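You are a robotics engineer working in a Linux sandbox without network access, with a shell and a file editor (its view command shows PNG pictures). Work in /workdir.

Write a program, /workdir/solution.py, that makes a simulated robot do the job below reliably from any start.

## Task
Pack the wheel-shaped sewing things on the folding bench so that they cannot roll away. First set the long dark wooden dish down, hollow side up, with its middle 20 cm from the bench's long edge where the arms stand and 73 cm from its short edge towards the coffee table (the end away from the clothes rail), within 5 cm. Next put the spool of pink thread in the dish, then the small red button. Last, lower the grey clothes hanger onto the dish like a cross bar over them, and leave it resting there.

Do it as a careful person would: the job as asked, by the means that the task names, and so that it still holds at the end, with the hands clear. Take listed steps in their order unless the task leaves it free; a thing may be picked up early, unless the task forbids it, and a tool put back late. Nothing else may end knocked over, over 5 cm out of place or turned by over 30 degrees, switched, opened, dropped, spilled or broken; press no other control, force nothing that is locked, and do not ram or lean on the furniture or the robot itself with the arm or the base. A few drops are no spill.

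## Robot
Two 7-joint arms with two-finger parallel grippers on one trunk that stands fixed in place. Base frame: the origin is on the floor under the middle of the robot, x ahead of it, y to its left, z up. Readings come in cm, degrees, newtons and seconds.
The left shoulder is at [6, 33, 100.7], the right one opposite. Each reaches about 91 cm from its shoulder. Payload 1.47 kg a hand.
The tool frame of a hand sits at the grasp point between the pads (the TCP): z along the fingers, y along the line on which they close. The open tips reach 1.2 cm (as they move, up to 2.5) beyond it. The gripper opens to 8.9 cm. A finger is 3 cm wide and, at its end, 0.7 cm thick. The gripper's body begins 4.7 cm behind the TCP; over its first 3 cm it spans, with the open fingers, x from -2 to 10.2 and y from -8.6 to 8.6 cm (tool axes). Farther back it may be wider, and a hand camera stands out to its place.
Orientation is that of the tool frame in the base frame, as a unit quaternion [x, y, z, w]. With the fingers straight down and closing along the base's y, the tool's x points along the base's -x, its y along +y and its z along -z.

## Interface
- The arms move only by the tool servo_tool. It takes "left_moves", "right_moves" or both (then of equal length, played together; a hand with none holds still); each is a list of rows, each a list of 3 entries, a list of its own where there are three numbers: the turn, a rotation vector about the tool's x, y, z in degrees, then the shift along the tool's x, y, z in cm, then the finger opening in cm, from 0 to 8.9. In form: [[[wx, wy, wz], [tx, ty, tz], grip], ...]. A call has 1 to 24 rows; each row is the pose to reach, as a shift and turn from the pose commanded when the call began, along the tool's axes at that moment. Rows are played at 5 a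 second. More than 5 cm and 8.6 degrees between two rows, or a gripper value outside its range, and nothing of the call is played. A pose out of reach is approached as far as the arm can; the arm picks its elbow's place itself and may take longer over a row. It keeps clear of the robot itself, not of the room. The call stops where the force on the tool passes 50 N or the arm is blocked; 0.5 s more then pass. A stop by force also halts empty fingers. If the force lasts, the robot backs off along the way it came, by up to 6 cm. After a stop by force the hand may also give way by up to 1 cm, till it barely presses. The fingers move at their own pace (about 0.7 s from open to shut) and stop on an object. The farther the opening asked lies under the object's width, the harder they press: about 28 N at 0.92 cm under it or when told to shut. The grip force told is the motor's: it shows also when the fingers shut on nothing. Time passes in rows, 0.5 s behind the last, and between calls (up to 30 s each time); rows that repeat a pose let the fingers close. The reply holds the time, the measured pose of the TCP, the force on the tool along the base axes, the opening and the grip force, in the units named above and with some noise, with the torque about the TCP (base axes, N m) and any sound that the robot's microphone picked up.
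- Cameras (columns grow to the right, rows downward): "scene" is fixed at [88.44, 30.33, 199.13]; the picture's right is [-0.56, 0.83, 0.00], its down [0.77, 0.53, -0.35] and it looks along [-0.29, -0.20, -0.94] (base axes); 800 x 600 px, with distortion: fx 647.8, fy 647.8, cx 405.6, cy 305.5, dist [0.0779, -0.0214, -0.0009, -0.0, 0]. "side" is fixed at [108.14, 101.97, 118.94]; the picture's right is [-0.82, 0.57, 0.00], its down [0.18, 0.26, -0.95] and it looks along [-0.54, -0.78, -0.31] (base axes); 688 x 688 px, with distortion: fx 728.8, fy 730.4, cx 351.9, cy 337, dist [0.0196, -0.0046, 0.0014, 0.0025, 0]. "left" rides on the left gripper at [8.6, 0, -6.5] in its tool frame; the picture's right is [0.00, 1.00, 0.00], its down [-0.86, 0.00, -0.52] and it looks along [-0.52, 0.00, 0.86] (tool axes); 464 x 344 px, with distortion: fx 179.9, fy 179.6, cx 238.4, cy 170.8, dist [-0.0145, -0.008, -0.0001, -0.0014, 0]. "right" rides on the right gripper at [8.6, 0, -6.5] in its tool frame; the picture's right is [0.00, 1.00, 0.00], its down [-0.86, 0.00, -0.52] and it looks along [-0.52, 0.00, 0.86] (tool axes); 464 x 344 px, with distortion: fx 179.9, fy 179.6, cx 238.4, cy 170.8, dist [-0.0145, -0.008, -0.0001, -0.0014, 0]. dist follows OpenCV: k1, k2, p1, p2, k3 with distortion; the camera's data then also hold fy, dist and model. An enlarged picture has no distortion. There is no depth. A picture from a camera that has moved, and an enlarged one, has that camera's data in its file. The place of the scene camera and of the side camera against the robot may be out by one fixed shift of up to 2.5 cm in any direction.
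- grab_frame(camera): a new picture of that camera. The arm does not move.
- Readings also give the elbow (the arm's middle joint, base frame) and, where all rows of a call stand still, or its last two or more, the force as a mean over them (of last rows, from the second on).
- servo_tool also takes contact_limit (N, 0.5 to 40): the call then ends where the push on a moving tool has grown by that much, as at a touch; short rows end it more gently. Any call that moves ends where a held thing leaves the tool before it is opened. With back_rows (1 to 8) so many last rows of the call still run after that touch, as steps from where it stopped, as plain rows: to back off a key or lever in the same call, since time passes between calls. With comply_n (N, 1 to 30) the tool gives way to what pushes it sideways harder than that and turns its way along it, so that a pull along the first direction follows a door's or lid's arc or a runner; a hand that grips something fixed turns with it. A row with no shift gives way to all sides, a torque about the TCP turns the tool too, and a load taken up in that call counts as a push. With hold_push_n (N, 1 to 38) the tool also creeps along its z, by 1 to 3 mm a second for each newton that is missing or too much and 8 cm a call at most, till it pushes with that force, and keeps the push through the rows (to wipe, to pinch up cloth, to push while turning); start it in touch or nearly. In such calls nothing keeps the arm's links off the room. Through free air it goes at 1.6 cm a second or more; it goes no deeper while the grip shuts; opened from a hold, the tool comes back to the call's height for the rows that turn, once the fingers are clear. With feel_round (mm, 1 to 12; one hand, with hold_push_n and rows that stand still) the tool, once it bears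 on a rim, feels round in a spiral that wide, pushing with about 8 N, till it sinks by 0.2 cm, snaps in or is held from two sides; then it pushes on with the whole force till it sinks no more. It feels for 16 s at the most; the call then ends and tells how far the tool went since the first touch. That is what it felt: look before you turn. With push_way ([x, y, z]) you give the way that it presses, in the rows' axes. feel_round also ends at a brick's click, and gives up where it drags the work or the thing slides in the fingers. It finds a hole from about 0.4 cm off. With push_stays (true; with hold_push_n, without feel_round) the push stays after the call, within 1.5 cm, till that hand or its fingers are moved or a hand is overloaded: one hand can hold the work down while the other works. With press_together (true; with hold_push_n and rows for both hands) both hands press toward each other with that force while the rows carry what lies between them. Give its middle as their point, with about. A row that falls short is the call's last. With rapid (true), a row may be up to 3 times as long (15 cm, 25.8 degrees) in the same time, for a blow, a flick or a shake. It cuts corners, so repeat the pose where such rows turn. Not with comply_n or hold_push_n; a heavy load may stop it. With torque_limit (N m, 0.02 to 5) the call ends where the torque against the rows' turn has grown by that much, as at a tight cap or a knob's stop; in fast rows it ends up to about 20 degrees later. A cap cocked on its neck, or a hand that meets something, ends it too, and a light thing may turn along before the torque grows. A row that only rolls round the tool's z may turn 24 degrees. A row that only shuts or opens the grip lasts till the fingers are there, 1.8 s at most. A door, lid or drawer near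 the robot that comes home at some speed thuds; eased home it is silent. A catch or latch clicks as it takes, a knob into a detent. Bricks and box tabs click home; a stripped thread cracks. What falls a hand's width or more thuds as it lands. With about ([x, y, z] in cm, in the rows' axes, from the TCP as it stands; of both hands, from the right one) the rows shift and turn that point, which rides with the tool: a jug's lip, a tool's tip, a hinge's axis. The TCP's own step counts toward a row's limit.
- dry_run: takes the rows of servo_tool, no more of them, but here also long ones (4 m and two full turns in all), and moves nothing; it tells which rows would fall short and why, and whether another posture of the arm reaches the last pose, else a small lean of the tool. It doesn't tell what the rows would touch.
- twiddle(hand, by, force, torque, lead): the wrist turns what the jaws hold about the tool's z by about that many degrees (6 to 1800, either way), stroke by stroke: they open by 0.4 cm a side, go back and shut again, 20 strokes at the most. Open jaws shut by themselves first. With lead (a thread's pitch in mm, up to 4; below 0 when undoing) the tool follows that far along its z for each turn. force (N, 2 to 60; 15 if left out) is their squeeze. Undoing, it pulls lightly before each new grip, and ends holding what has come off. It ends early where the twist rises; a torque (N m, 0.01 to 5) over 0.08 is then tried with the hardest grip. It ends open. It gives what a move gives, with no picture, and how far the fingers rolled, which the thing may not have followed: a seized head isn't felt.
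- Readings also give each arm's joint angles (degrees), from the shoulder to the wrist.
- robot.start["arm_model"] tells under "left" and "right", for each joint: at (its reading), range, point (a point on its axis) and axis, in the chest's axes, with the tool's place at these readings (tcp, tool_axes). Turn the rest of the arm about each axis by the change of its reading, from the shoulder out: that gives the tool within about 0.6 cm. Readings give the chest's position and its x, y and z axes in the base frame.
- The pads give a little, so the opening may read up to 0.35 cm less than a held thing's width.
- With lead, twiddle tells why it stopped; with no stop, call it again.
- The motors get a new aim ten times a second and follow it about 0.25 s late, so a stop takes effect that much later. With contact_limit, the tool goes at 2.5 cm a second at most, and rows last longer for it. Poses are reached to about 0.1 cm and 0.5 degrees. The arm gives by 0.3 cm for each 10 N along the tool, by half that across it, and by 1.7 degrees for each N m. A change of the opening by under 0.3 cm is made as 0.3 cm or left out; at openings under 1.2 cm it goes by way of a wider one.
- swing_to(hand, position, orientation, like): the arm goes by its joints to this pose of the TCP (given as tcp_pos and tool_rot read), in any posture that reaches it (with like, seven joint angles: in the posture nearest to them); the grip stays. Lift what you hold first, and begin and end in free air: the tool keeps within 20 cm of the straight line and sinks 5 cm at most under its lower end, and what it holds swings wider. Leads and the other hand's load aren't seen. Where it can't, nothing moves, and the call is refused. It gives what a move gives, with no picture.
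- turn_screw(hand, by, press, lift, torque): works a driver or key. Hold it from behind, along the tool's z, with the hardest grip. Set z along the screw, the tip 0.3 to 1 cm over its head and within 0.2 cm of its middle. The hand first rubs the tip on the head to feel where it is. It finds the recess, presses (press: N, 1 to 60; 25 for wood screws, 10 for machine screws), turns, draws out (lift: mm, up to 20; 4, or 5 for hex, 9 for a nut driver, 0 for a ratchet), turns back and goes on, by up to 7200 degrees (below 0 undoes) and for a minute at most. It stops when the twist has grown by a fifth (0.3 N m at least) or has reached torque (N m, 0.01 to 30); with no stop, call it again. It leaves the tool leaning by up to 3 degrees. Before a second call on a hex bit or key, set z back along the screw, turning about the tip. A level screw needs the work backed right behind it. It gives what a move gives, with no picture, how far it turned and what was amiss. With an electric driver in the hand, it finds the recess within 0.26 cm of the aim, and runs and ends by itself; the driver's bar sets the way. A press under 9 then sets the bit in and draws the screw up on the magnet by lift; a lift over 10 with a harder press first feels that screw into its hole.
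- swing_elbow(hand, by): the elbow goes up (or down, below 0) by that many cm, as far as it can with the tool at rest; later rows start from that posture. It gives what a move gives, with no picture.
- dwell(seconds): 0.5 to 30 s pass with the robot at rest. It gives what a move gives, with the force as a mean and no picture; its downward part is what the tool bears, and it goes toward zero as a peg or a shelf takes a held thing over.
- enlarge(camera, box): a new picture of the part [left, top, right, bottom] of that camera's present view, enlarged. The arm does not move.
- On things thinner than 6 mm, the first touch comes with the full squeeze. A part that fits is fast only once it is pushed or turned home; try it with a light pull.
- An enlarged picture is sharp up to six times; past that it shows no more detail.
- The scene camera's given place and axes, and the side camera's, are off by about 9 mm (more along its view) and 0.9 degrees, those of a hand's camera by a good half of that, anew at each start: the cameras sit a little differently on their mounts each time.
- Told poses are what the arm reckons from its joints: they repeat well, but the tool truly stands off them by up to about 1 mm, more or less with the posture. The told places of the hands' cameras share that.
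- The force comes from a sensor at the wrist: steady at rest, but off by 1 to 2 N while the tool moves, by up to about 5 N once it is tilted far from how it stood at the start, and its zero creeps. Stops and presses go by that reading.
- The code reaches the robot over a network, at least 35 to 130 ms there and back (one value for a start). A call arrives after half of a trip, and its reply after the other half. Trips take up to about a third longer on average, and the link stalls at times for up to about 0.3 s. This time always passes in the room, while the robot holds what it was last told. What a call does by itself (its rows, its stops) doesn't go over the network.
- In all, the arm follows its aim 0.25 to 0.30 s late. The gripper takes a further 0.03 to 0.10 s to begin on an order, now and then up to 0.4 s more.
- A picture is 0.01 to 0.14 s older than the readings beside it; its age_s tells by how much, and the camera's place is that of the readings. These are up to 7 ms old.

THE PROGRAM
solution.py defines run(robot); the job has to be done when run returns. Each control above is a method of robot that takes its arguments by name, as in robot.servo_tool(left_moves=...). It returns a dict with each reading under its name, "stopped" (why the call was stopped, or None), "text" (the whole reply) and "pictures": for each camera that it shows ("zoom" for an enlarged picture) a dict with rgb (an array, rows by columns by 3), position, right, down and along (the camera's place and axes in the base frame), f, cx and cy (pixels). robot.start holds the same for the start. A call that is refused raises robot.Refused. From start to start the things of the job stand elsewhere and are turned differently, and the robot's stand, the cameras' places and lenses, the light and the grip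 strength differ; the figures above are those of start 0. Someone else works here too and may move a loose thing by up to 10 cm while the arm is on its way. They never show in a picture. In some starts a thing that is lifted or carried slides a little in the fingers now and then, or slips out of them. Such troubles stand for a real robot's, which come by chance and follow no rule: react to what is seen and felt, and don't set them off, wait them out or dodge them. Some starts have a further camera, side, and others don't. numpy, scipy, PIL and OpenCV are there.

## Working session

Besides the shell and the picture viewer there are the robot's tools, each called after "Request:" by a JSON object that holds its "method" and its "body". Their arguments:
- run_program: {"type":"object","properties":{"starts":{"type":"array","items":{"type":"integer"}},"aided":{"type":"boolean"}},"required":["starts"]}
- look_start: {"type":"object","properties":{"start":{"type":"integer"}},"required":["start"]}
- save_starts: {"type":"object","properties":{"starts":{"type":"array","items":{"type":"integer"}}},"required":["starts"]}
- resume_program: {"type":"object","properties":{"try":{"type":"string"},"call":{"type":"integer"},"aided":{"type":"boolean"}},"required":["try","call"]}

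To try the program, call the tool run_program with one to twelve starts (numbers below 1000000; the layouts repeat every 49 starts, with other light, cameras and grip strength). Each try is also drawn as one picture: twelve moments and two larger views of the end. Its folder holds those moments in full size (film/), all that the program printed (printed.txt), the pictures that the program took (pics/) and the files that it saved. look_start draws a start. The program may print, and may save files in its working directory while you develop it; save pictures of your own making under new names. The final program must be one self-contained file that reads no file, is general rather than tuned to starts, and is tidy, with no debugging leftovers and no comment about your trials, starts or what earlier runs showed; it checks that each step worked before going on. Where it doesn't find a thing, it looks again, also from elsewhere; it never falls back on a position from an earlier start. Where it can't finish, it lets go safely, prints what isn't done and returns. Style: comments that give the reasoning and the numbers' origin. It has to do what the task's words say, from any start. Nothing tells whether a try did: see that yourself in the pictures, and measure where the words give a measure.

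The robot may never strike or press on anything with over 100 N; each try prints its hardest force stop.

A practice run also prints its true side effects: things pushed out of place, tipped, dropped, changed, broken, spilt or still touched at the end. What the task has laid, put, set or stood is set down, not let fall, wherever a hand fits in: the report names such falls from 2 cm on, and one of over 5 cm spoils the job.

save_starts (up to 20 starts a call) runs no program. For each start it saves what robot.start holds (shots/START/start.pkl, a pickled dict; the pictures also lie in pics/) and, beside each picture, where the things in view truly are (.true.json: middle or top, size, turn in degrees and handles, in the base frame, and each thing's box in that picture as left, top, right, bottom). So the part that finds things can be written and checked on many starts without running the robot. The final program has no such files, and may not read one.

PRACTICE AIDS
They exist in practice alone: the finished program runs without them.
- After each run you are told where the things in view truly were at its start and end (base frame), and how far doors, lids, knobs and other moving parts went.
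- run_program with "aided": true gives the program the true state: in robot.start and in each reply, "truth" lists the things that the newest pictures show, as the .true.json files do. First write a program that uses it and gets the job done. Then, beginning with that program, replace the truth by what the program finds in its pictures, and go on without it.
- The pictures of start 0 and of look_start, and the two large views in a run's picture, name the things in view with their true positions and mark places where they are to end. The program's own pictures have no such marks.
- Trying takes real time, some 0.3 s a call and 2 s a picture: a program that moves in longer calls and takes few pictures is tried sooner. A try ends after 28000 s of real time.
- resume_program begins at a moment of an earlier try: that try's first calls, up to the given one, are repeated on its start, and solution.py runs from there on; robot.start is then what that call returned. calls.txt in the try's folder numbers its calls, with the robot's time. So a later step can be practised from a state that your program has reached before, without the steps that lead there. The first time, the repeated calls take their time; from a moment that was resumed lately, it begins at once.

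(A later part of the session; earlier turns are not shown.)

```bash
cd /workdir && cat src/e_job.py
```

```text
# ------------------------------------------------------------------ the job

# One move: the hand, its grip, the thing's pose where it is taken and where it is left, and
# whether that is on the dish.
Plan = namedtuple("Plan", "cost hand grip source target on_dish")

# Places along the dish, from its middle toward its left end. The spool stands on the
# flattest spot and the button a finger's room from it; the hanger's bar lies beyond the
# button, so that its 13 cm triangle spans both and its weight bears between bar and hook.
SPOOL_AT, BUTTON_AT, BAR_AT = 0.0, -5.2, -8.5

# The TCP's height over the bench for swings: the dish's 9.3 cm, the fingertips' 2.5 cm,
# the 5 cm that a swing may sink, and a margin.
SWING_HEIGHT = 20.0

# Seven moves do the job where all is in each other's way; the rest is for setbacks.
ROUNDS = 24


class Job:
    def __init__(self, robot):
        self.link = Link(robot)
        self.left, self.right = self.hands = Hand(self.link, "left"), Hand(self.link, "right")
        self.dish, self.spool, self.button, self.hanger = self.things = Dish(), Spool(), Button(), Hanger()
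        self.wheels = self.spool, self.button
        self.bench = self.goal = self.hanger_place = None
        self.failed = []      # tool poses at which a move came to nothing
        self.to_park = set()  # what proved out of reach beside the dish and has not been moved since

    def other(self, hand):
        return self.right if hand is self.left else self.left

    # ---- looking

    def lookout(self, hand, y, x=60.0, z=120.0, tilt=22.0):
        """A camera place over the bench. At this tilt the fingers hide only the floor before it."""
        axes = pointing_down(0, tilt)
        camera = (hand.first_view.tool.inverse() @ hand.first_view.told).p
        return hand.within_reach(Pose(np.array([x, y, z]) - axes @ camera, axes))

    def home(self, hand):
        """Wide open before its own shoulder, out of the other arm's way."""
        if hand.width < FULL_OPEN - 0.2:
            hand.fingers(FULL_OPEN)
        hand.swing(self.lookout(hand, hand.shoulder[1] + 5 * hand.sign))

    def look_from(self, hand, *place):
        hand.swing(self.lookout(hand, *place))
        view = hand.look()
        self.home(hand)
        return view

    def overview(self):
        """Three pictures from above: from each side and from the middle."""
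        for hand in self.hands:
            self.home(hand)
        return [self.left.look(), self.right.look(), self.look_from(self.right, 0.0)]

    def more_views(self, views):
        """The views, and then ever more: from farther out, from low before the bench, from the ends."""
        yield views
        for place in ((12.0, 72.0, 112.0, 15.0), (15.0, 42.0, 106.0, 55.0), (58.0, 55.0, 115.0, 25.0)):
            views += [self.look_from(hand, hand.sign * place[0], *place[1:]) for hand in self.hands]
            yield views

    def survey(self):
        """Set up the cameras, then measure the bench by eye and its height by touch."""
        views = self.overview()
        for hand, own in ((self.left, views[:1]), (self.right, views[1:])):
            own = own + [hand.first_view]
            hand.wood = wood_colour(own)
            hand.mount = camera_mount(own, hand.wood)
            for view in own:
                view.develop(hand.mount, hand.wood)
        for _ in self.more_views(views):
            self.bench = Bench(views, bench_height(views + [hand.first_view for hand in self.hands]))
            if self.bench.plain:
                break
        else:
            raise DeadEnd("the bench's edges are nowhere plain to see")
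        self.find_all(views)
        self.hanger_place = self.hanger.pose
        self.bench = Bench(views, self.touch_bench())
        self.goal = self.bench.frame @ level((FROM_LONG_EDGE, FROM_SHORT_EDGE, 0), 90)

    def touch_bench(self):
        obstacles = np.concatenate([thing.points() for thing in self.things])
        boxes = hand_boxes(3.0)
        for point in self.bare_spots(np.array([self.bench.frame.p[0] + 10, -10, 0])):
            for hand in self.hands:
                tool = Pose(point + tip_reach(3.0) * UP, pointing_down(heading(point - hand.shoulder), 0))
                if hand.strain(tool) < 5 and min(hand_gap(tool.shifted(z * UP), boxes, obstacles) for z in (0, 5)) > 4:
                    hand.swing(self.aloft(hand, tool))
                    hand.opening = 3.0
                    hand.follow([tool.shifted(5 * UP)])
                    hand.feel(tool.shifted(-4 * UP), force=3.0)
                    height = hand.pose.p[2] - tip_reach(hand.width)
                    self.withdraw(hand, 6 * UP)
                    if abs(height - self.bench.height) > 3.5:
                        raise Setback("touch and pictures disagree on the bench's height")
                    return height
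        raise Setback("there is no bare spot to touch the bench")

    def views_for(self, thing, views):
        """The thread is near the button in colour, so the spool is blanked out while that is sought."""
        return [view.without([self.spool.points()]) for view in views] if thing is self.button else views

    def find_all(self, views):
        more = self.more_views(views)
        next(more)
        for thing in self.things:
            while not thing.find(self.views_for(thing, views), self.bench, self.dish):
                if next(more, None):
                    continue
                # Emptying the dish and moving it aside take up to four moves, and a setback may come between.
                if not isinstance(thing, Wheel) or thing.missed > 4:
                    raise DeadEnd(f"the {thing.name} is nowhere to be seen")
                thing.give_up_sight(self.bench, self.dish)
                break
        self.bench.note_bare_wood(views)

    def bare_spots(self, near):
        """Bare places with room for the fingers, the nearest first; those by an edge come later."""
        points = CHART.points(self.bench.height)[::4, ::4][self.bench.room[::4, ::4] > 4.0]
        cost = np.linalg.norm((points - near)[:, :2], axis=1) + 2 * np.maximum(0, 9 - self.bench.margin(points))
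        return points[np.argsort(cost)]

    # ---- planning a move

    def aloft(self, hand, tool):
        return hand.within_reach(Pose(np.r_[tool.p[:2], max(tool.p[2], self.bench.height + SWING_HEIGHT)], tool.R))

    def surroundings(self, thing, on_dish=False, poses=None):
        """The other things' points: those to keep off altogether, and those it rests on.

        `poses` puts some of them where they are going to be, or leaves them out with None.
        """
        poses = {other: other.pose for other in self.things if other is not thing} | (poses or {})
        clouds = {other: other.points(pose) for other, pose in poses.items() if pose}
        under = clouds.pop(self.dish) if on_dish else np.empty((0, 3))
        return np.concatenate([np.empty((0, 3)), *clouds.values()]), under

    def pose_cost(self, hand, thing, grip, pose, surroundings):
        """What speaks against holding the thing at a pose, coming from above; infinite if it can't be."""
        tool = pose @ grip.tool
        waiting = tool.shifted(thing.way_back(tool))
        cost = max(hand.strain(tool), hand.strain(waiting))
        if cost == np.inf:
            return cost
        boxes = hand_boxes(grip.opening)
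        if tool(corners(boxes[-1]))[:, 2].min() < self.bench.height + 2.5:  # the camera, over cloth
            return np.inf
        loose, under = (points[np.linalg.norm(points - tool.p, axis=1) < 20] for points in surroundings)
        aloft = self.aloft(hand, waiting)
        path = [tool, tool.shifted((waiting.p - tool.p) / 2), waiting, waiting.shifted((aloft.p - waiting.p) / 3)]
        gap = min(min(hand_gap(at, boxes, loose) for at in path), hand_gap(tool, boxes[2:], under))
        if gap < 0.3:
            return np.inf
        tried = sum(np.all(np.less(tool.apart(failed), (2, 25))) for failed in self.failed)
        return cost + 10 * max(0, 2.5 - gap) + 80 * max(0, 0.9 - gap) + 20 * tried

    def grip_cost(self, thing, grip, pose):
        """A fingertip that comes down on laundry would pinch that up too."""
        tip = (pose @ grip.tool)(tip_reach(grip.width) * UP)
        on_laundry = thing.thin and self.bench.is_covered(tip) and not self.dish.covers(tip, -2)
        return grip.cost + 60 * on_laundry

    def plan(self, thing, targets=None, on_dish=False, source=None, poses=None):
        """The easiest way to take a thing and leave it in one of the (cost, pose) targets, or None."""
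        at_source = self.surroundings(thing, thing.on_dish and not source, poses)
        at_target = self.surroundings(thing, on_dish, poses)
        best = Plan(np.inf, None, None, None, None, on_dish)
        for grip in sorted(thing.grips(), key=lambda grip: grip.cost):
            for hand in self.hands:
                if grip.cost >= best.cost:
                    break
                takes = [(self.pose_cost(hand, thing, grip, pose, at_source), pose)
                         for pose in thing.twins(source or thing.pose)]
                cost, taken = min(takes, key=lambda entry: entry[0])
                cost += self.grip_cost(thing, grip, taken)
                if targets is None and cost < best.cost:
                    best = Plan(cost, hand, grip, taken, None, on_dish)
                for extra, target in targets or []:
                    # Past 150 degrees the short way round may lead through the last joint's stop.
                    if cost + extra < best.cost and (angle := taken.apart(target)[1]) < 150:
                        total = cost + extra + 0.05 * angle + self.pose_cost(hand, thing, grip, target, at_target)
                        if total < best.cost:
                            best = Plan(total, hand, grip, taken, target, on_dish)
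        return best if best.hand else None

    def bench_plan(self, thing, pose, poses=None):
        return self.plan(thing, [(0, twin) for twin in thing.twins(pose)], poses=poses)

    def packing_plan(self, thing, source=None, poses=None):
        """Into or onto the dish, with the dish where it is or where `poses` has it."""
        dish = (poses or {}).get(self.dish, self.dish.pose)
        return self.plan(thing, self.places_in_dish(thing, dish), True, source, poses)

    def places_in_dish(self, thing, dish):
        """Poses for a thing in or on the dish, each with what speaks against it."""
        dish = self.dish.leftward(dish)
        spool, button = dish.inverse()([self.spool.pose.p, self.button.pose.p])[:, 0]
        if thing is self.hanger:
            # Crosswise, its bar on both rims and its hook on the rising floor, which leaves it level.
            way = 1 if spool > button - 1.5 else -1
            bar = np.clip(spool - way * SPOOL_AT, -2.5, 2.5) + way * BAR_AT
            return [(0, dish @ level((bar, 0, dish_inside(bar, 7.0) + ROD_RADIUS), -90 * way))]
        along = SPOOL_AT
        if thing is self.button:
            spool = spool if self.spool.on_dish else SPOOL_AT
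            along = spool + BUTTON_AT * (1 if spool > -2 else -1) * (1.15 if self.spool.lying else 1)
        rest = dish @ thing.resting(along * X, dish_inside(along, 1.0), thing.lying)
        places = [(0, twin) for twin in thing.twins(rest)]
        if thing is self.button:
            # It may be put down aslant, a little higher, where the arm needs that to reach.
            places += [(0.7 * tilt, twin.shifted(0.015 * tilt * UP) @ Pose(R=turn(-tilt * Y)))
                       for tilt in (10, 20, 30) for _, twin in places]
        return places

    def route(self, thing, grip, stops, poses=None):
        """Tool poses that take a thing from stop to stop, and by how much to lift each.

        The lifts are as low as what lies in between allows, so that a slip is a short fall.
        """
        obstacles, held = self.surroundings(thing, poses=poses)[0], thing.carried(grip.tool)
        tree, boxes, load = cKDTree(obstacles), hand_boxes(grip.width), held.inverse()(thing.cloud)
        stops = [stop @ held for stop in stops]
        tools = stops[:1]
        for start, end in zip(stops, stops[1:]):
            distance, angle = start.apart(end)
            count = int(max(distance / 1.5, angle / 4)) + 1
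            tools += [start.toward(end, (i + 1) / count) for i in range(count)]

        def blocked(tool):
            near = tree.query(tool(load), distance_upper_bound=thing.margin)[0].min() < np.inf
            return near or hand_gap(tool, boxes, obstacles[tree.query_ball_point(tool.p, 20)]) < 1.5

        lifts = np.array([next((lift + 0.5 for lift in np.arange(14, thing.lift, -0.5) if blocked(tool.shifted(lift * UP))),
                               thing.lift) for tool in tools])
        steps = np.arange(len(tools))
        steps_apart = np.maximum(abs(steps - steps[:, None]) - 1, 0)
        return tools, (lifts - steps_apart).max(1)  # rise ahead of time, by 1 cm a step

    def lowest_route(self, thing, grip, start, plan):
        """Straight, or for spool and button by way of the middle of the dish's rim, where that is lowest."""
        start = Pose(np.r_[start.p[:2], plan.source.p[2]], start.R)
        ways = [[start, plan.target]]
        if isinstance(thing, Wheel) and plan.on_dish:
            side = np.sign(self.dish.pose.inverse()(start.p)[1]) * self.dish.pose.R[:, 1]
            ways.append([start, Pose(np.r_[(plan.target.p + 10 * side)[:2], start.p[2]], plan.target.R), plan.target])
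        routes = [[tool.shifted(lift * UP) for tool, lift in zip(*self.route(thing, grip, stops))] for stops in ways]
        return min(routes, key=lambda route: max(tool.p[2] for tool in route) + 0.1 * len(route))

    # ---- clearing the way

    def clear_of_dish(self, points, dish):
        """The least distance, seen from above, from points to the dish at a pose."""
        return cKDTree(self.dish.points(dish)[:, :2]).query(np.atleast_2d(points)[:, :2])[0].min()

    def dish_plan(self, stuck, poses=None):
        """To its place; or, to free stuck wheels, leftward along the bare strip of the bench."""
        places = [self.goal]
        if stuck:
            places = (self.goal @ Pose((along, 2, 0)) for along in range(15, 55, 5))
            places = (pose for pose in places if self.clear_of_dish([wheel.pose.p for wheel in stuck], pose) > 7)
        return next(filter(None, (self.bench_plan(self.dish, pose, poses) for pose in places)), None)

    def in_the_way(self, wheel, pose, stuck=(), slack=12.0):
        """Whether spool or button, at this pose, is hard to pack or hinders the dish's next move.

        A wheel is left where it is with some `slack`, but is put only where none is needed.
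        """
        other = self.button if wheel is self.spool else self.spool
        stays, room = self.dish_placed() and not stuck, 4.0 - slack / 10
        then = {self.dish: self.dish.pose if stays else self.goal, other: None}
        if self.clear_of_dish(pose.p, then[self.dish]) < room:
            return True
        take = self.plan(wheel, source=pose, poses=then)
        if not take or take.cost > 15 + 2 * slack or not self.packing_plan(wheel, pose, then):
            return True
        free = None if stays else self.dish_plan(stuck, {other: None, wheel: None})
        if not free:
            return False
        now = {other: None, wheel: pose}
        plan = self.bench_plan(self.dish, free.target, now)
        return (not plan or plan.cost > free.cost + 1 + slack or self.clear_of_dish(pose.p, free.target) < room
                or self.route(self.dish, plan.grip, [plan.source, plan.target], now)[1].max() > 4 + slack / 12)

    def is_stuck(self, wheel):
        """Whether it lies so near the dish that the fingers cannot get at it."""
        if wheel.missed or wheel.on_dish or self.clear_of_dish(wheel.pose.p, self.dish.pose) > 8:
            return wheel.missed > 0
        other = self.button if wheel is self.spool else self.spool
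        now, freed = self.plan(wheel, poses={other: None}), self.plan(wheel, poses={other: None, self.dish: None})
        # A dish that is at its place is not moved again just to spare a tight grip.
        return freed is not None and (not now or now.cost > freed.cost + 45 * (1 + self.dish_placed()))

    def parking_plan(self, thing, stuck=()):
        """For a wheel or the hanger, to a place on the bench where it is out of the way; or None."""
        if not self.plan(thing):
            return None
        if thing is self.hanger:
            # Where it lay at first, or nearer the robot, where the arm has more reach to spare.
            places = (self.hanger_place.shifted(-nearer * self.bench.frame.R[:, 0]) for nearer in (0, 2, 4))
            places = (pose for pose in places if pose.apart(thing.pose)[0] > 1.5 and self.packing_plan(thing, pose))
        else:
            others = cKDTree(self.surroundings(thing)[0][:, :2])
            places = (thing.resting(point, self.bench.height, thing.lying, heading(self.goal.R[:, 0]))
                      for point in self.bare_spots(thing.pose.p)[:400] if others.query(point[:2])[0] > 4.5)
            places = (pose for pose in places if not self.in_the_way(thing, pose, stuck, slack=0))
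        return next(filter(None, (self.bench_plan(thing, pose) for pose in places)), None)

    # ---- moving things

    def withdraw(self, hand, by):
        hand.follow([hand.pose.shifted(by)], pace=1.5)
        hand.follow([self.aloft(hand, hand.pose)])

    def transfer(self, thing, plan):
        try:
            plan = self.approach(thing, plan)
            self.take(thing, plan)
            self.to_park.discard(thing)
            self.put(thing, plan)
        except Setback:
            self.failed.append(plan.source @ plan.grip.tool)
            if plan.hand.holding:
                self.put(thing, plan._replace(target=plan.source, on_dish=False))
            raise

    def approach(self, thing, plan):
        """Go to wait just before the thing, and see that it lies where the plan has it."""
        hand, other = plan.hand, self.other(plan.hand)
        self.home(other)
        if thing is self.dish:
            hand.swing(self.lookout(hand, thing.pose.p[1], thing.pose.p[0] - 1, self.bench.height + 33, 25))
            plan = self.check(thing, plan, [hand.look()])
        tool = plan.source @ plan.grip.tool
        waiting = tool.shifted(thing.way_back(tool))
        hand.swing(self.aloft(hand, waiting))
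        hand.opening = plan.grip.opening
        hand.follow([waiting], pace=2.0)
        if thing is self.dish:
            # From this low the dish's rim is dark on dark, so the other hand looks from above.
            self.check(thing, plan, [self.look_from(other, thing.pose.p[1] + 32 * other.sign)])
            return plan
        # A raised hanger has no known height, which takes a second view.
        views = [hand.look()] + ([other.look()] if thing is self.hanger and thing.raised else [])
        return self.check(thing, plan, views)

    def check(self, thing, plan, views):
        """The plan for where the thing shows now; a setback unless that is near where it was."""
        lying = thing.lying
        if not thing.look_closer(self.views_for(thing, views), self.bench, self.dish):
            raise Setback(f"the {thing.name} is no longer where it was")
        if isinstance(thing, Wheel) and not thing.lying:
            source = Pose(thing.pose.p, plan.source.R)
        else:
            source = min(thing.twins(thing.pose), key=lambda twin: twin.apart(plan.source)[1])
        moved, angle = (source @ plan.grip.tool).apart(plan.source @ plan.grip.tool)
        if moved > 2 or angle > (25 if lying else 10) or lying != thing.lying:
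            raise Setback(f"the {thing.name} has been moved")
        return plan._replace(source=source)

    def take(self, thing, plan):
        hand, grip = plan.hand, plan.grip
        tool = plan.source @ grip.tool
        hand.follow([tool.shifted(thing.way_back(tool))], pace=1.0)
        try:
            if thing.thin:
                # Down until the fingertips touch what it lies on, then just off that again.
                if hand.feel(tool.shifted(-1.0 * UP), force=2.5) > 2.0:
                    raise Setback(f"the fingers met something over the {thing.name}")
                hand.follow([hand.pose.shifted(0.05 * UP)])
            elif hand.feel(tool) > 0.8:
                raise Setback(f"the fingers met something beside the {thing.name}")
            hand.fingers(grip.width - 1.0)  # 0.92 cm under its width gives the full squeeze
            if not -0.4 < hand.width - grip.width < 0.6:
                raise Setback(f"the fingers did not close on the {thing.name}")
        except Setback:
            hand.fingers(grip.opening)
            self.withdraw(hand, thing.way_back(tool))
            raise
        hand.load = grip._replace(tool=plan.source.inverse() @ hand.pose, width=min(hand.width, grip.width))

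    def put(self, thing, plan):
        hand, target = plan.hand, plan.target
        start = hand.pose @ hand.load.tool.inverse()
        if thing is self.hanger and start.p[2] < self.bench.height + 1:
            start = self.draw_out(hand, start)
        route = self.lowest_route(thing, hand.load, start, plan)
        hand.follow(route[:1], pace=1.0)
        hand.follow(route[1:], pace=2.0)
        if plan.on_dish:
            target = self.aim(thing, hand, target)
        tool = target @ hand.load.tool
        above = Pose(np.r_[tool.p[:2], max(hand.pose.p[2], tool.p[2] + thing.lift)], tool.R)
        hand.follow([above], pace=1.0)
        if thing is self.dish:
            early = hand.feel(tool, force=12.0)  # enough to rock it down onto both ends of its skids
        else:
            early = hand.feel(tool.shifted(-1.5 * UP), force=1.5, pace=0.2) - 1.5
        if early > thing.slide:
            hand.follow([above], pace=1.0)
            raise Setback(f"the {thing.name} met something on the way down")
        opening, hand.load = hand.load.opening, None
        hand.fingers(opening - 0.5 * thing.thin)
        self.withdraw(hand, thing.way_back(hand.pose))

    def draw_out(self, hand, hanger):
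        """Draw the hanger out from under the dish's overhang, the shortest way that keeps it on the bench."""
        points = self.hanger.points(hanger)
        for shift in (distance * way for distance in range(16) for way in CIRCLE[::2]):
            if self.clear_of_dish(points + shift, self.dish.pose) > 2 and self.bench.margin(hanger(HANGER_MIDDLE) + shift) > 4:
                if shift.any():
                    hand.follow([hand.pose.shifted(0.7 * UP), hand.pose.shifted(0.7 * UP + shift)], pace=1.0)
                return hanger.shifted(shift)
        return hanger

    def aim(self, thing, hand, target):
        """Over the dish, see where exactly it is and how the hanger sits in the fingers."""
        views, before = [hand.look(), self.other(hand).look()], self.dish.pose
        dish, met = self.dish.refine(views, before)
        if met < 0.4 or dish.apart(before)[0] > 2.5:
            raise Setback("the dish is no longer where it was")
        if thing is self.hanger:
            held, met = thing.refine(views, hand.pose @ hand.load.tool.inverse(), free=True)
            if met > 0.45:
                hand.load = hand.load._replace(tool=held.inverse() @ hand.pose)
        return dish @ before.inverse() @ target

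    def let_go(self):
        """Set down whatever is still held, right below, and raise both hands."""
        for hand in self.hands if self.bench else []:
            try:
                tilted = angle_between(hand.pose.R[:, 2], -UP) > 40
                if hand.holding:
                    opening, hand.load = hand.load.opening, None
                    hand.feel(Pose(np.r_[hand.pose.p[:2], self.bench.height + 2], hand.pose.R), force=5.0)
                    hand.fingers(opening)
                hand.load = None
                if hand.pose.p[2] < self.bench.height + SWING_HEIGHT - 1:
                    self.withdraw(hand, -5 * hand.pose.R[:, 2] if tilted else 5 * UP)
            except Setback as setback:
                print(f"While letting go: {setback}.")

    # ---- deciding

    def dish_placed(self):
        """While it is empty, half the tolerance is asked; later all but the cameras' error."""
        limit = TOLERANCE - 0.8 if self.spool.on_dish else TOLERANCE / 2
        return np.linalg.norm((self.dish.pose.p - self.goal.p)[:2]) < limit

    def hanger_rests(self):
        """Across the dish and clear of the bench, with spool and button under its span."""
        pose = self.hanger.pose
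        under = pose.inverse()([self.spool.pose.p, self.button.pose.p])
        return (self.hanger.on_dish and self.dish.covers(pose(HANGER_MIDDLE), 2)
                and abs(pose.R[:, 0] @ self.dish.pose.R[:, 0]) < 0.5
                and self.hanger.points()[:, 2].min() > self.bench.height + 1.5
                and np.all((under[:, 1] > -1) & (under[:, 1] < 15)))

    def still_to_place(self):
        """The things that are not where the task wants them, in the task's order."""
        if not self.goal:
            return list(self.things)
        placed = self.dish_placed(), self.spool.on_dish, self.button.on_dish, self.hanger_rests()
        return [thing for thing, is_placed in zip(self.things, placed) if not is_placed]

    def next_move(self):
        """The thing to move next, and how."""
        stuck = [wheel for wheel in self.wheels if self.is_stuck(wheel)]
        free = [wheel for wheel in self.wheels if wheel not in stuck]
        self.to_park.update(stuck if self.dish_placed() else [])
        # Any other stuck wheel comes free as the dish goes to its place.
        stuck = [wheel for wheel in stuck
                 if wheel in self.to_park or not wheel.missed and self.in_the_way(wheel, wheel.pose)]
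        thing = self.dish if stuck else self.still_to_place()[0]
        # What got onto the dish before its turn comes off again, the topmost first.
        for later in self.things[:self.things.index(thing):-1]:
            if later.on_dish:
                return later, self.parking_plan(later, stuck)
        if thing is not self.dish:
            return thing, self.packing_plan(thing) or self.parking_plan(thing)
        for wheel in free:
            if wheel in self.to_park or self.in_the_way(wheel, wheel.pose, stuck):
                if plan := self.parking_plan(wheel, stuck):
                    return wheel, plan
        return thing, self.dish_plan(stuck)

    def work(self):
        for _ in range(ROUNDS):
            try:
                if not self.goal:
                    self.survey()
                self.find_all(self.overview())
                if not self.still_to_place():
                    return
                thing, plan = self.next_move()
                if not plan:
                    raise DeadEnd(f"there is no way to move the {thing.name}")
                self.transfer(thing, plan)
            except Setback as setback:
                print(f"Looking again: {setback}.")
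                self.let_go()
        raise DeadEnd("there were too many setbacks")


def run(robot):
    job = Job(robot)
    try:
        job.work()
        print("Done: the dish is at its place with spool and button in it and the hanger across.")
    except DeadEnd as reason:
        job.let_go()
        print(f"Stopped, for {reason}. Not in place:", ", ".join(thing.name for thing in job.still_to_place()))
```

```bash
cd /workdir && cat src/c_things.py src/d_hand.py
```

```text
# ------------------------------------------------------------------ the things

# A way to hold a thing: the tool's pose in the thing's frame, what speaks against it, the
# thing's width between the pads, and the opening with which to come and to let go.
Grip = namedtuple("Grip", "tool cost width opening")


def grip_from_above(point, yaw, tilt, width, opening, cost, toward_corner=0.0):
    """The fingertips' lowest corner level with `point`, their end's middle right over it.

    A tilted finger reaches lowest at one corner; `toward_corner` brings the point nearer that.
    """
    axes = pointing_down(yaw, tilt)
    over = axes @ [-np.sign(tilt) * toward_corner, 0, tip_reach(width)]
    lowest = axes @ [-np.sign(tilt) * FINGER_HALF_WIDTH, 0, tip_reach(width)]
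    return Grip(Pose(point - np.r_[over[:2], lowest[2]], axes), cost, width, opening)


class Thing:
    """Something to be moved: where it was last seen, its shape and the ways to hold it."""

    name, cloud = "", None
    pose, on_dish = None, False
    lying = False  # on its side
    thin = False   # so thin that the fingertips have to feel for what it lies on
    lift = 1.0     # the least height at which it is carried
    margin = 1.5   # kept from other things on the way
    slide = 1.5    # how much lower it can come to hang and still be in the fingers

    def points(self, pose=None):
        return (pose or self.pose)(self.cloud)

    def twins(self, pose):
        """The poses in which it looks just as in this one."""
        return [pose]

    def way_back(self, tool):
        """From the grip to where the hand waits and looks: clear over a standing spool."""
        return 6.0 * UP

    def carried(self, tool):
        """The tool's pose in the thing's frame once it hangs in the fingers."""
        return tool


class Dish(Thing):
    name, cloud, lift, margin = "dish", dish_cloud(), 3.5, 2.0

    def twins(self, pose):
        return [pose, pose @ level((0, 0, 0), 180)]

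    def leftward(self, pose):
        """The twin whose x points to the robot's left."""
        return max(self.twins(pose), key=lambda twin: twin.R[1, 0])

    def grips(self):
        """A pinch on the middle of the rim, for the dish is wider than the fingers open.

        The wall rises at only 25 degrees, so the fingers come in nearly level. At 60 degrees
        from the vertical the knuckles are just clear of the bench; more upright grips are
        for when the wrist would come too near the shoulder.
        """
        grips = []
        for tilt, inset, height, cost in ((60, 5.6, 3.8, 0), (52, 5.4, 3.9, 15), (44, 5.2, 4.0, 30)):
            z = turn(tilt * X) @ -UP
            for way in (1, -1):
                axes = np.c_[way * X, np.cross(z, way * X), z]
                # The camera goes on the side away from the spool and the button, if it can.
                grips.append(Grip(Pose((0, -inset, height), axes), cost + 8 * (way > 0), 0.85, 2.7))
        # Where something has rolled under the rim's middle: 5.5 cm along the rim's arc, whose centre is 39 cm up.
        arcs = [Pose(39 * UP, turn(angle * Y)) @ Pose(-39 * UP) for angle in (9, -9)]
        return grips + [grip._replace(tool=arc @ grip.tool, cost=grip.cost + 35) for grip in grips[:4] for arc in arcs]

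    def way_back(self, tool):
        return -5.0 * tool.R[:, 2]

    def carried(self, tool):
        """Its weight turns the wall into line with the pads, 73 degrees from the vertical."""
        return tool.nudged(np.r_[0, 0, 0, (73 - angle_between(tool.R[:, 2], -UP)) * X])

    def refine(self, views, guess):
        return snap(views, guess, DISH_RIM, (2, 2, 0, 0, 0, 6), (2.0, 1.0, 0.5))

    def find(self, views, bench, dish):
        pose, met = self.refine(views, sweep_for_dish(views, bench))
        if met > 0.55:
            self.pose = pose
        return met > 0.55

    def look_closer(self, views, bench, dish):
        pose, met = self.refine(views, self.pose)
        if met > 0.6:
            self.pose = pose
        return met > 0.6 or self.find(views, bench, dish)

    def covers(self, point, margin=0.0):
        x, y, _ = self.pose.inverse()(point)
        return abs(x) < DISH_HALF_LENGTH - margin and abs(y) < dish_half_width(x) - margin

    def floor(self, point):
        return self.pose.p[2] + dish_inside(*self.pose.inverse()(point)[:2])


class Hanger(Thing):
    name, thin, lift, margin = "hanger", True, 5.0, 3.0  # long and light, it may sag at an end
    raised = False  # not flat on the bench
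    cloud = np.r_[HANGER_RODS.points + ROD_RADIUS * UP, HANGER_RODS.points - ROD_RADIUS * UP]

    def grips(self):
        """Across a rod: in the bar's middle, or far enough out to stay off the dish's rim.

        The slanted arms are taken only clear of the strap hooks, which lie 10 to 14.5 cm out.
        """
        outer, inner = HANGER_HALF[5:7]
        places = [(x, 0.0, 0.0, 0.8 * abs(x)) for x in (0, 2, -2, 9, -9, 12, -12, 15, -15, 17, -17)]
        places += [(side * x, np.interp(x, *np.c_[inner, outer][:2]), side * heading(outer - inner), 0.8 * x + 4)
                   for x in (8.5, 17) for side in (1, -1)]
        return [grip_from_above(np.array([x, y, -ROD_RADIUS]), yaw + way, tilt, 0.7, 2.6, cost + 1.2 * abs(tilt))
                for x, y, yaw, cost in places for way in (0, 180) for tilt in range(-20, 21, 5)]

    def refine(self, views, guess, free, reaches=(2.0, 1.2, 0.7, 0.5)):
        freedom = (2, 2, 2, 10, 10, 6) if free else (2, 2, 0, 0, 0, 6)
        pose, met = snap(views, guess @ Pose(HANGER_MIDDLE), Outline(HANGER_RODS.points - HANGER_MIDDLE, HANGER_RODS.tangents),
                         freedom, reaches, rod=True)
        return pose @ Pose(-HANGER_MIDDLE), met

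    def find(self, views, bench, dish):
        """Flat on the bench if that explains the pictures, else raised or aslant."""
        pose, met = self.refine(views, sweep_for_hanger(views, bench, bench.height + ROD_RADIUS), free=False)
        self.raised = False
        if met < 0.7:
            for height in (2.7, 5.2):  # leaning on the dish, lying on it
                higher, better = self.refine(views, sweep_for_hanger(views, bench, bench.height + height), free=True)
                if better > met + 0.1 * (not self.raised) and higher(HANGER_MIDDLE)[2] > bench.height + 0.7:
                    pose, met, self.raised = higher, better, True
        if met > 0.45:
            self.pose, self.on_dish = pose, self.raised and any(dish.covers(point) for point in self.points(pose))
        return met > 0.45

    def look_closer(self, views, bench, dish):
        pose, met = self.refine(views, self.pose, free=self.raised, reaches=(1.2, 0.7, 0.5))
        if met > 0.55:
            self.pose = pose
        return met > 0.55


class Wheel(Thing):
    """Spool or button: told by its colour, and placed by drawing it over the pictures."""

    colour, discs, can_lie = "", [], False
    enough = 0.0  # the least sum of matches over the views that counts as a find
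    missed = 0    # for how many rounds it has been out of sight

    @property
    def cloud(self):
        return np.concatenate([radius * CIRCLE[::2] + z * UP for radius, low, high, _ in self.discs
                               for z in np.linspace(low, high, 2 + int(high - low))])

    def resting(self, point, ground, lying, yaw=0.0):
        """Its pose over a point, on a ground of that height."""
        radius, _, top, _ = self.discs[-1]
        axes = turn(yaw * UP) @ turn(90 * lying * Y)
        return Pose(np.r_[point[:2], ground + (radius if lying else top)], axes)

    def twins(self, pose):
        yaws = (0, 180) if self.lying else range(0, 360, 15)
        return [pose.nudged(np.r_[0, 0, 0, yaw * UP]) for yaw in yaws]

    def find(self, views, bench, dish):
        """Try each patch of its colour: on the bench or in the dish, standing or lying."""
        best, tried = (self.enough, None, None, None), []
        for view in views:
            for pixel in blobs(view, self.colour):
                for on_dish in (False, True):
                    point = view.hit(pixel, bench.height + self.discs[-1][2] + 2.5 * on_dish)
                    if bench.margin(point) < -1 or (on_dish and not dish.covers(point, -1)):
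                        continue
                    if not any(was == on_dish and np.linalg.norm(point - at) < 1.5 for at, was in tried):
                        tried.append((point, on_dish))
                        ground = dish.floor if on_dish else lambda _: bench.height
                        for score, pose, lying in self.fits(views, point, ground):
                            if score > best[0] and (dish.covers(pose.p) if on_dish else bench.margin(pose.p) > -1):
                                best = (score, pose, lying, on_dish)
        if best[1]:
            self.score, self.pose, self.lying, self.on_dish = best
            self.missed = 0
        return best[1] is not None

    def give_up_sight(self, bench, dish):
        """Only the dish, or what is in it, can hide it. Count it as under the dish's left end,
        so that the dish is emptied and moved by its whole length."""
        self.missed, self.on_dish, self.lying = self.missed + 1, False, self.can_lie
        self.pose = self.resting(dish.leftward(dish.pose)(15 * X), bench.height, self.lying)

    def fits(self, views, point, ground):
        patches = [Patch(view, point, self.colour) for view in views]
        for lying, yaw in [(False, 0)] + [(True, yaw) for yaw in (0, 45, 90, 135) if self.can_lie]:
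            def posed(x):
                at = point + np.r_[x[:2], 0]
                return self.resting(at, ground(at), lying, yaw + x[2:].sum())

            x, score = climb(lambda x: sum(patch.match(posed(x), self.discs) for patch in patches),
                             np.array([0.6, 0.6, 20.0][:2 + lying]))
            yield score, posed(x), lying

    def look_closer(self, views, bench, dish):
        """One picture cannot tell heights apart, so the thing is taken to be on the same ground."""
        ground = dish.floor if self.on_dish else lambda _: bench.height
        # From straight above the spool shows no pink, so its old place is tried as well.
        points = [self.pose.p] + [views[-1].hit(pixel, self.pose.p[2]) for pixel in blobs(views[-1], self.colour)]
        fits = [fit for point in points if np.linalg.norm(point - self.pose.p) < 15
                for fit in self.fits(views[-1:], point, ground)]
        score, pose, lying = max(fits, key=lambda fit: fit[0], default=(0, None, None))
        if score > 0.4:
            self.score, self.pose, self.lying = score, pose, lying
        return score > 0.4


class Spool(Wheel):
    name, colour, discs, can_lie, slide, margin = "spool", "pink", SPOOL_DISCS, True, 3.5, 1.8
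    enough = 1.1  # two views' worth, for in one view the button beside a glare looks much like it

    def grips(self):
        """Low on its sides when it stands; by its two ends, or across, when it lies."""
        tilts = range(-35, 36, 5)
        if not self.lying:
            return [grip_from_above(-1.35 * UP, 0, tilt, 2.8, 4.6, 0.5 * abs(tilt)) for tilt in tilts]
        upright = Pose(R=turn(-90 * Y))
        grips = [grip_from_above(-0.9 * UP, yaw, tilt, width, width + 1.8, cost + 0.5 * abs(tilt))
                 for yaw, width, cost in ((90, 4.3, 0), (0, 2.6, 8)) for tilt in tilts]
        return [grip._replace(tool=upright @ grip.tool) for grip in grips]


class Button(Wheel):
    name, colour, discs, thin, lift = "button", "red", BUTTON_DISCS, True, 0.8
    enough = 0.4  # one view's worth, for glare or the spool may blank it in the others

    def grips(self):
        """By its edge. A tilted fingertip meets less of that edge, so tilt weighs heavily."""
        return [grip_from_above(-0.2 * UP, 0, tilt, 2.2, 3.7, 3.0 * abs(tilt), min(1.1, 0.075 * abs(tilt)))
                for tilt in range(-30, 31, 5)]


# ------------------------------------------------------------------ the arms

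class Link:
    """The robot's controls, with the newest readings kept."""

    def __init__(self, robot):
        self.robot, self.readings = robot, robot.start

    def call(self, control, **arguments):
        try:
            reply = getattr(self.robot, control)(**arguments)
        except self.robot.Refused as refusal:
            raise Setback(f"{control} was refused: {refusal}") from refusal
        if "left_tcp_pos" in reply:
            self.readings = reply
        return reply


class Hand:
    """One arm with its gripper and camera."""

    def __init__(self, link, side):
        self.link, self.side, self.sign = link, side, 1 if side == "left" else -1
        self.opening, self.load = FULL_OPEN, None
        self.mount = self.wood = None
        self.postures = {}
        start = link.readings
        self.model = model = start["arm_model"][side]
        self.chest = Pose(start["chest position"], np.array(start["chest axes"]).T)
        _, shoulder, _, elbow, wrist, _, _ = np.array(model["point"])
        self.shoulder = self.chest(shoulder)
        self.arm_length = np.linalg.norm(elbow - shoulder) + np.linalg.norm(wrist - elbow)
        to_tcp = np.array(model["tool_axes"]) @ (model["tcp"] - wrist)
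        self.wrist_behind, self.wrist_aside = to_tcp[2], np.hypot(*to_tcp[:2])
        self.first_view = View(start["pictures"][side], self.pose, self.width)

    def reading(self, name):
        return self.link.readings[f"{self.side}_{name}"]

    @property
    def pose(self):
        return Pose(self.reading("tcp_pos"), Rotation.from_quat(self.reading("tool_rot")).as_matrix())

    @property
    def width(self):
        return self.reading("grip_width")

    @property
    def holding(self):
        return self.load is not None and self.width > self.load.width - 0.4

    def look(self):
        view = View(self.link.call("grab_frame", camera=self.side)["pictures"][self.side], self.pose, self.width)
        return view.develop(self.mount, self.wood) if self.mount else view

    def posture(self, tool):
        """With the elbow up: how far the wrist is from the shoulder, and the last joint's roll."""
        x, z = tool.R[:, 0], tool.R[:, 2]
        flange = tool.p - self.wrist_behind * z - self.shoulder
        outward = unit(flange * [1, 1, 0]) + 0.7 * UP
        outward = unit(outward - (outward @ z) * z)
        roll = np.degrees(np.arctan2(np.cross(x, outward) @ z, x @ outward))
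        return np.linalg.norm(flange - self.wrist_aside * outward), roll

    def strain(self, tool):
        """Nothing for an easy pose, more near the arm's limits, infinite beyond them."""
        stretch, roll = self.posture(tool)
        slack = min(self.arm_length - stretch, stretch - 19)  # folded tighter, the arm meets itself
        # The last joint turns to 175 degrees; the rest is kept for the elbow's own swing.
        if slack < 1 or abs(roll) > 130:
            return np.inf
        cost = 4 * max(0, 3 - slack) + 0.06 * abs(roll)
        if angle_between(tool.R[:, 2], -UP) > 40:
            # With the fingers nearly in line with the forearm, the wrist's two rolls run far from that estimate.
            fifth, _, last = abs(self.elbow_up(tool)[4:])
            cost += 0.3 * max(0, fifth - 50) + 1.5 * max(0, last - 120)
        return cost

    def within_reach(self, tool):
        """The same pose, or one nearer to or farther from the shoulder that the arm has room for."""
        outward = unit((tool.p - self.shoulder) * [1, 1, 0])
        for _ in range(30):
            stretch = self.posture(tool)[0]
            if 25 < stretch < self.arm_length - 2.5:
                break
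            tool = tool.shifted(outward if stretch < 40 else -outward)
        return tool

    def tool_at(self, angles):
        """Where the arm model puts the tool at these joint angles."""
        pose = self.chest
        for angle, at, point, axis in zip(angles, *(np.array(self.model[key]) for key in ("at", "point", "axis"))):
            pose = pose @ Pose(point, turn((angle - at) * axis)) @ Pose(-point)
        return pose @ Pose(self.model["tcp"], np.array(self.model["tool_axes"]).T)

    def elbow_up(self, tool):
        """Joint angles for a pose with the elbow up, which keeps them far from their stops.

        A rough guess is refined on the arm model; the third joint, which swings the elbow out, is held near 0.
        """
        key = tuple(np.r_[tool.p, 50 * tool.R.ravel()].round())
        if key in self.postures:
            return self.postures[key]
        azimuth = heading(tool.p - self.wrist_behind * tool.R[:, 2] - self.shoulder)
        guess = np.array([-self.sign * azimuth, 30, 0, 100, 0, 60 - 1.7 * angle_between(tool.R[:, 2], -UP),
                          self.sign * self.posture(tool)[1]])
        low, high = np.array(self.model["range"]).T

        def misses(angles):
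            at = self.tool_at(angles)
            return np.r_[at.p - tool.p, 0.3 * rotation_vector(at.R @ tool.R.T), 0.003 * (angles - guess), 0.02 * angles[2]]

        self.postures[key] = least_squares(misses, np.clip(guess, low + 1, high - 1), bounds=(low, high), max_nfev=40).x
        return self.postures[key]

    def swing(self, tool):
        distance, angle = self.pose.apart(tool)
        if distance > 0.5 or angle > 2:
            self.link.call("swing_to", hand=self.side, position=tool.p.tolist(), like=self.elbow_up(tool).tolist(),
                           orientation=Rotation.from_matrix(tool.R).as_quat().tolist())
            self.check_arrival(tool)

    def check_arrival(self, tool):
        distance, angle = self.pose.apart(tool)
        if self.load and not self.holding:
            raise Setback("the thing has left the fingers")
        if distance > 1.0 or angle > 4:
            raise Setback(f"the {self.side} hand did not get there ({self.link.readings['stopped'] or 'fell short'})")

    def play(self, poses, **options):
        """Run through poses; gives why the run was stopped, if it was."""
        for first in range(0, len(poses), 24):
            steps = [self.pose.inverse() @ pose for pose in poses[first:first + 24]]
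            rows = [[rotation_vector(step.R).tolist(), step.p.tolist(), self.opening] for step in steps]
            stopped = self.link.call("servo_tool", **{f"{self.side}_moves": rows}, **options)["stopped"]
            if stopped:
                return stopped
            self.check_arrival(poses[first:first + 24][-1])
        return None

    def follow(self, waypoints, pace=3.0):
        """Go through waypoints at up to `pace` cm, or twice as many degrees, a row; start and stop softly."""
        waypoints = [self.pose] + waypoints
        lengths = [max(distance, angle / 2, 1e-6)
                   for distance, angle in map(Pose.apart, waypoints, waypoints[1:])]
        passed = np.r_[0, np.cumsum(lengths)]
        rows = int(passed[-1] / pace) + 4
        speeds = np.minimum(np.minimum(np.arange(1, rows + 1), np.arange(rows, 0, -1)), 4)
        legs = np.interp(np.cumsum(speeds) / speeds.sum() * passed[-1], passed, np.arange(len(waypoints)))
        whole = np.minimum(legs.astype(int), len(lengths) - 1)
        self.play([waypoints[i].toward(waypoints[i + 1], leg - i) for i, leg in zip(whole, legs)])
        self.check_arrival(waypoints[-1])

    def feel(self, tool, force=2.0, pace=0.3):
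        """Go there slowly and stop at a touch; gives the way that was left."""
        here = self.pose
        rows = int(here.apart(tool)[0] / pace) + 1
        self.play([here.toward(tool, (i + 1) / rows) for i in range(rows)], contact_limit=force)
        return self.pose.apart(tool)[0]

    def fingers(self, opening):
        self.opening = float(np.clip(opening, 0, FULL_OPEN))
        self.link.call("servo_tool", **{f"{self.side}_moves": [[[0, 0, 0], [0, 0, 0], self.opening]] * 2})
```

```bash
cd /workdir && cat src/a_geometry.py
```

```text
"""Set the wooden dish at its place, put spool and button in, lay the hanger across.

The program works in rounds: it looks the bench over with the two hand cameras, does the
first step that the pictures show to be still open, and looks again. So a slip, or a thing
that somebody has moved, only leads to that step being done anew.

Units are cm, degrees and newtons, in the robot's base frame unless said otherwise.
"""
import copy
from collections import namedtuple

import cv2
import numpy as np
from scipy import ndimage
from scipy.optimize import least_squares, minimize
from scipy.spatial import cKDTree
from scipy.spatial.transform import Rotation

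# The task's measures for the dish's middle.
FROM_LONG_EDGE, FROM_SHORT_EDGE, TOLERANCE = 20.0, 73.0, 5.0

X, Y, UP = np.eye(3)


class Setback(Exception):
    """A step went wrong in a way that a fresh look and another go may mend."""


class DeadEnd(Exception):
    """The job cannot be carried on."""


# ------------------------------------------------------------------ geometry

def unit(v):
    return v / np.linalg.norm(v, axis=-1, keepdims=True)


def turn(rotation_vector):
    return Rotation.from_rotvec(rotation_vector, degrees=True).as_matrix()


def rotation_vector(matrix):
    return Rotation.from_matrix(matrix).as_rotvec(degrees=True)


def heading(v):
    return np.degrees(np.arctan2(v[1], v[0]))


def angle_between(a, b):
    return np.degrees(np.arccos(np.clip(unit(a) @ unit(b), -1, 1)))


def ramp(value, low, high):
    """0 at `low`, 1 at `high`, straight in between."""
    return np.clip((value - low) / (high - low), 0, 1)


class Pose:
    """A frame with origin p and axes R. Calling it takes points out of that frame."""

    def __init__(self, p=(0, 0, 0), R=np.eye(3)):
        self.p, self.R = np.array(p, float), R

    def __call__(self, points):
        return np.asarray(points) @ self.R.T + self.p

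    def __matmul__(self, other):
        return Pose(self(other.p), self.R @ other.R)

    def inverse(self):
        return Pose(-self.p @ self.R, self.R.T)

    def shifted(self, by):
        return Pose(self.p + by, self.R)

    def nudged(self, by):
        """Shifted by by[:3] and turned by by[3:] about its own origin."""
        return Pose(self.p + by[:3], turn(by[3:]) @ self.R)

    def toward(self, other, share):
        return self.nudged(share * np.r_[other.p - self.p, rotation_vector(other.R @ self.R.T)])

    def apart(self, other):
        """Distance and angle to another pose."""
        return np.linalg.norm(other.p - self.p), np.linalg.norm(rotation_vector(other.R @ self.R.T))


def level(p, yaw=0.0):
    return Pose(p, turn(yaw * UP))


def pointing_down(yaw, tilt):
    """Tool axes with the camera's side toward `yaw` and the fingers leaning that way by `tilt`."""
    return turn(yaw * UP) @ turn(-tilt * Y) @ turn(180 * X)


# Points on a thing's edges or rods, and the way the edge runs at each. Seen in a picture,
# an edge runs with its dark side on the right.
Outline = namedtuple("Outline", "points tangents")


def outline(lines, spacing):
    points, tangents = [], []
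    for line in lines:
        for a, b in zip(np.array(line[:-1], float), np.array(line[1:], float)):
            n = max(1, round(np.linalg.norm(b - a) / spacing))
            points += [a + (b - a) * (i + 0.5) / n for i in range(n)]
            tangents += [unit(b - a)] * n
    return Outline(np.array(points), np.array(tangents))


# ------------------------------------------------------------------ shapes

FULL_OPEN = 8.9
FINGER_HALF_WIDTH = 1.5


def tip_reach(width):
    """How far the fingertips stand beyond the TCP, as gauged against a flat top."""
    return np.interp(width, [0, 2, 3, 4, 5, 7, FULL_OPEN], [2.4, 2.46, 2.42, 2.34, 2.19, 1.8, 1.13])


def hand_boxes(width):
    """Boxes (low corner, high corner) round the +y half of a hand, in the tool frame."""
    tip, pad = tip_reach(width), width / 2
    return np.array([
        [[-1.5, pad, tip - 1.7], [1.5, pad + 0.8, tip]],              # fingertip
        [[-1.5, pad, tip - 4.0], [1.5, pad + 1.4, tip - 1.7]],        # finger
        [[-1.8, pad - 0.3, tip - 5.8], [1.8, pad + 3.0, tip - 4.0]],  # knuckle
        [[-2.0, 0.0, -8.0], [2.0, pad + 4.5, tip - 5.8]],             # linkage
        [[-4.0, 0.0, -25.0], [4.0, 6.5, -6.5]],                       # body
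        [[0.0, 0.0, -12.0], [10.4, 2.5, -4.6]],                       # camera on its stalk
    ])


def corners(box):
    return np.stack(np.meshgrid(*box.T), -1).reshape(-1, 3)


def hand_gap(tool, boxes, points):
    """The least distance from the hand's boxes to the points."""
    local = tool.inverse()(points)[:, None]
    local[..., 1] = abs(local[..., 1])
    outside = np.maximum(np.maximum(boxes[:, 0] - local, local - boxes[:, 1]), 0)
    return np.sqrt((outside ** 2).sum(-1).min(initial=np.inf))


def finger_outline():
    """The edges of the wide-open fingers that the hand's own camera sees against the room."""
    pad, tip = 4.44, 1.13
    lines = np.array([
        [(1.5, pad + 0.25, tip), (1.5, pad + 0.65, tip)],   # end
        [(1.5, pad + 0.78, 0.9), (1.5, pad + 0.78, -0.2)],  # back, thin part
        [(1.5, pad + 0.88, -0.8), (1.5, pad + 0.88, -2.4)],  # back, thick part
        [(-1.1, pad, 1.09), (1.1, pad, 1.09)],              # pad, lower edge
        [(-1.38, pad, -3.0), (-1.38, pad, 0.6)],            # pad, far edge
    ])
    return outline(list(lines) + list(lines[:, ::-1] * [1, -1, 1]), 0.2)


# The dish's frame has its origin on the bench under its middle and x along its length.
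# It is 43 by 12.4 cm and 9.3 cm high at its ends; the curves below are fitted to its rim
# and floor. It stands on two skids that lie 5 cm to either side of the middle.
DISH_HALF_LENGTH, DISH_WALL = 21.45, 0.5


def dish_half_width(x):
    t = np.minimum((x / DISH_HALF_LENGTH) ** 2, 1)
    return 6.14 - 2.27 * t - 1.24 * t ** 2


def dish_inside(x, y):
    """Height of the dish's inner face over the bench."""
    t = np.minimum((x / DISH_HALF_LENGTH) ** 2, 1)
    floor, rim = 2.1 + 7.5 * t - 1.4 * t ** 2, 3.95 + 6.5 * t - 1.15 * t ** 2
    return floor + (rim - floor) * np.minimum((y / dish_half_width(x)) ** 2, 1)


def dish_points(along, across):
    """Points of the inner face, given as shares (-1 to 1) of half length and half width."""
    along, across = np.broadcast_arrays(along, across)
    x = along.ravel() * DISH_HALF_LENGTH
    y = across.ravel() * dish_half_width(x)
    return np.c_[x, y, dish_inside(x, y)]


def dish_outline():
    # The edge seen against the bench is the middle of the wall's thickness.
    half = np.r_[dish_points(np.linspace(-1, 1, 31), 1), dish_points(1, np.linspace(0.8, -1, 7))]
    half -= DISH_WALL / 2 * UP
    return outline([half, half * [-1, -1, 1]], 1.0)


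def dish_cloud():
    face = dish_points(np.linspace(-1, 1, 37)[:, None], np.linspace(-1, 1, 11))
    skids = [(x, y, 0.0) for x in (-5, 5) for y in np.arange(-4, 4.1)]
    return np.r_[face, skids]


# The hanger's frame has its origin in the middle of its straight bar, x along that bar and
# y toward the hook. It is 43 by 22.2 cm, of rod 0.7 cm thick; these are the rod's bends.
ROD_RADIUS, HANGER_MIDDLE = 0.35, np.array([0, 6.0, 0])
HANGER_HALF = np.array([(0, 0, 0), (19.5, 0, 0), (20.6, 0.55, 0), (21.15, 1.6, 0), (20.85, 2.7, 0),
                        (20.0, 3.3, 0), (3.6, 11.9, 0), (0, 13.0, 0)])
HANGER_HOOK = [(0, 13, 0), (0, 15.6, 0), (-2, 17.8, 0), (-2.45, 19.1, 0), (-2.1, 20.4, 0), (-1, 21.3, 0),
               (1, 21.3, 0), (2.1, 20.4, 0), (2.5, 18.6, 0)]

# Spool (2.8 by 4.3 cm) and button (2.2 by 0.4 cm) as stacks of discs about their middle:
# radius, bottom, top, and whether the disc is white rather than of the thing's own colour.
SPOOL_DISCS = [(1.4, -2.15, -1.8, True), (1.22, -1.8, 1.8, False), (1.4, 1.8, 2.15, True)]
BUTTON_DISCS = [(1.08, -0.2, 0.2, False)]
CIRCLE = np.array([turn(a * UP) @ X for a in range(0, 360, 20)])

FINGERS, DISH_RIM = finger_outline(), dish_outline()
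HANGER_RODS = outline([HANGER_HALF, HANGER_HALF * [-1, 1, 1], HANGER_HOOK], 1.0)
```

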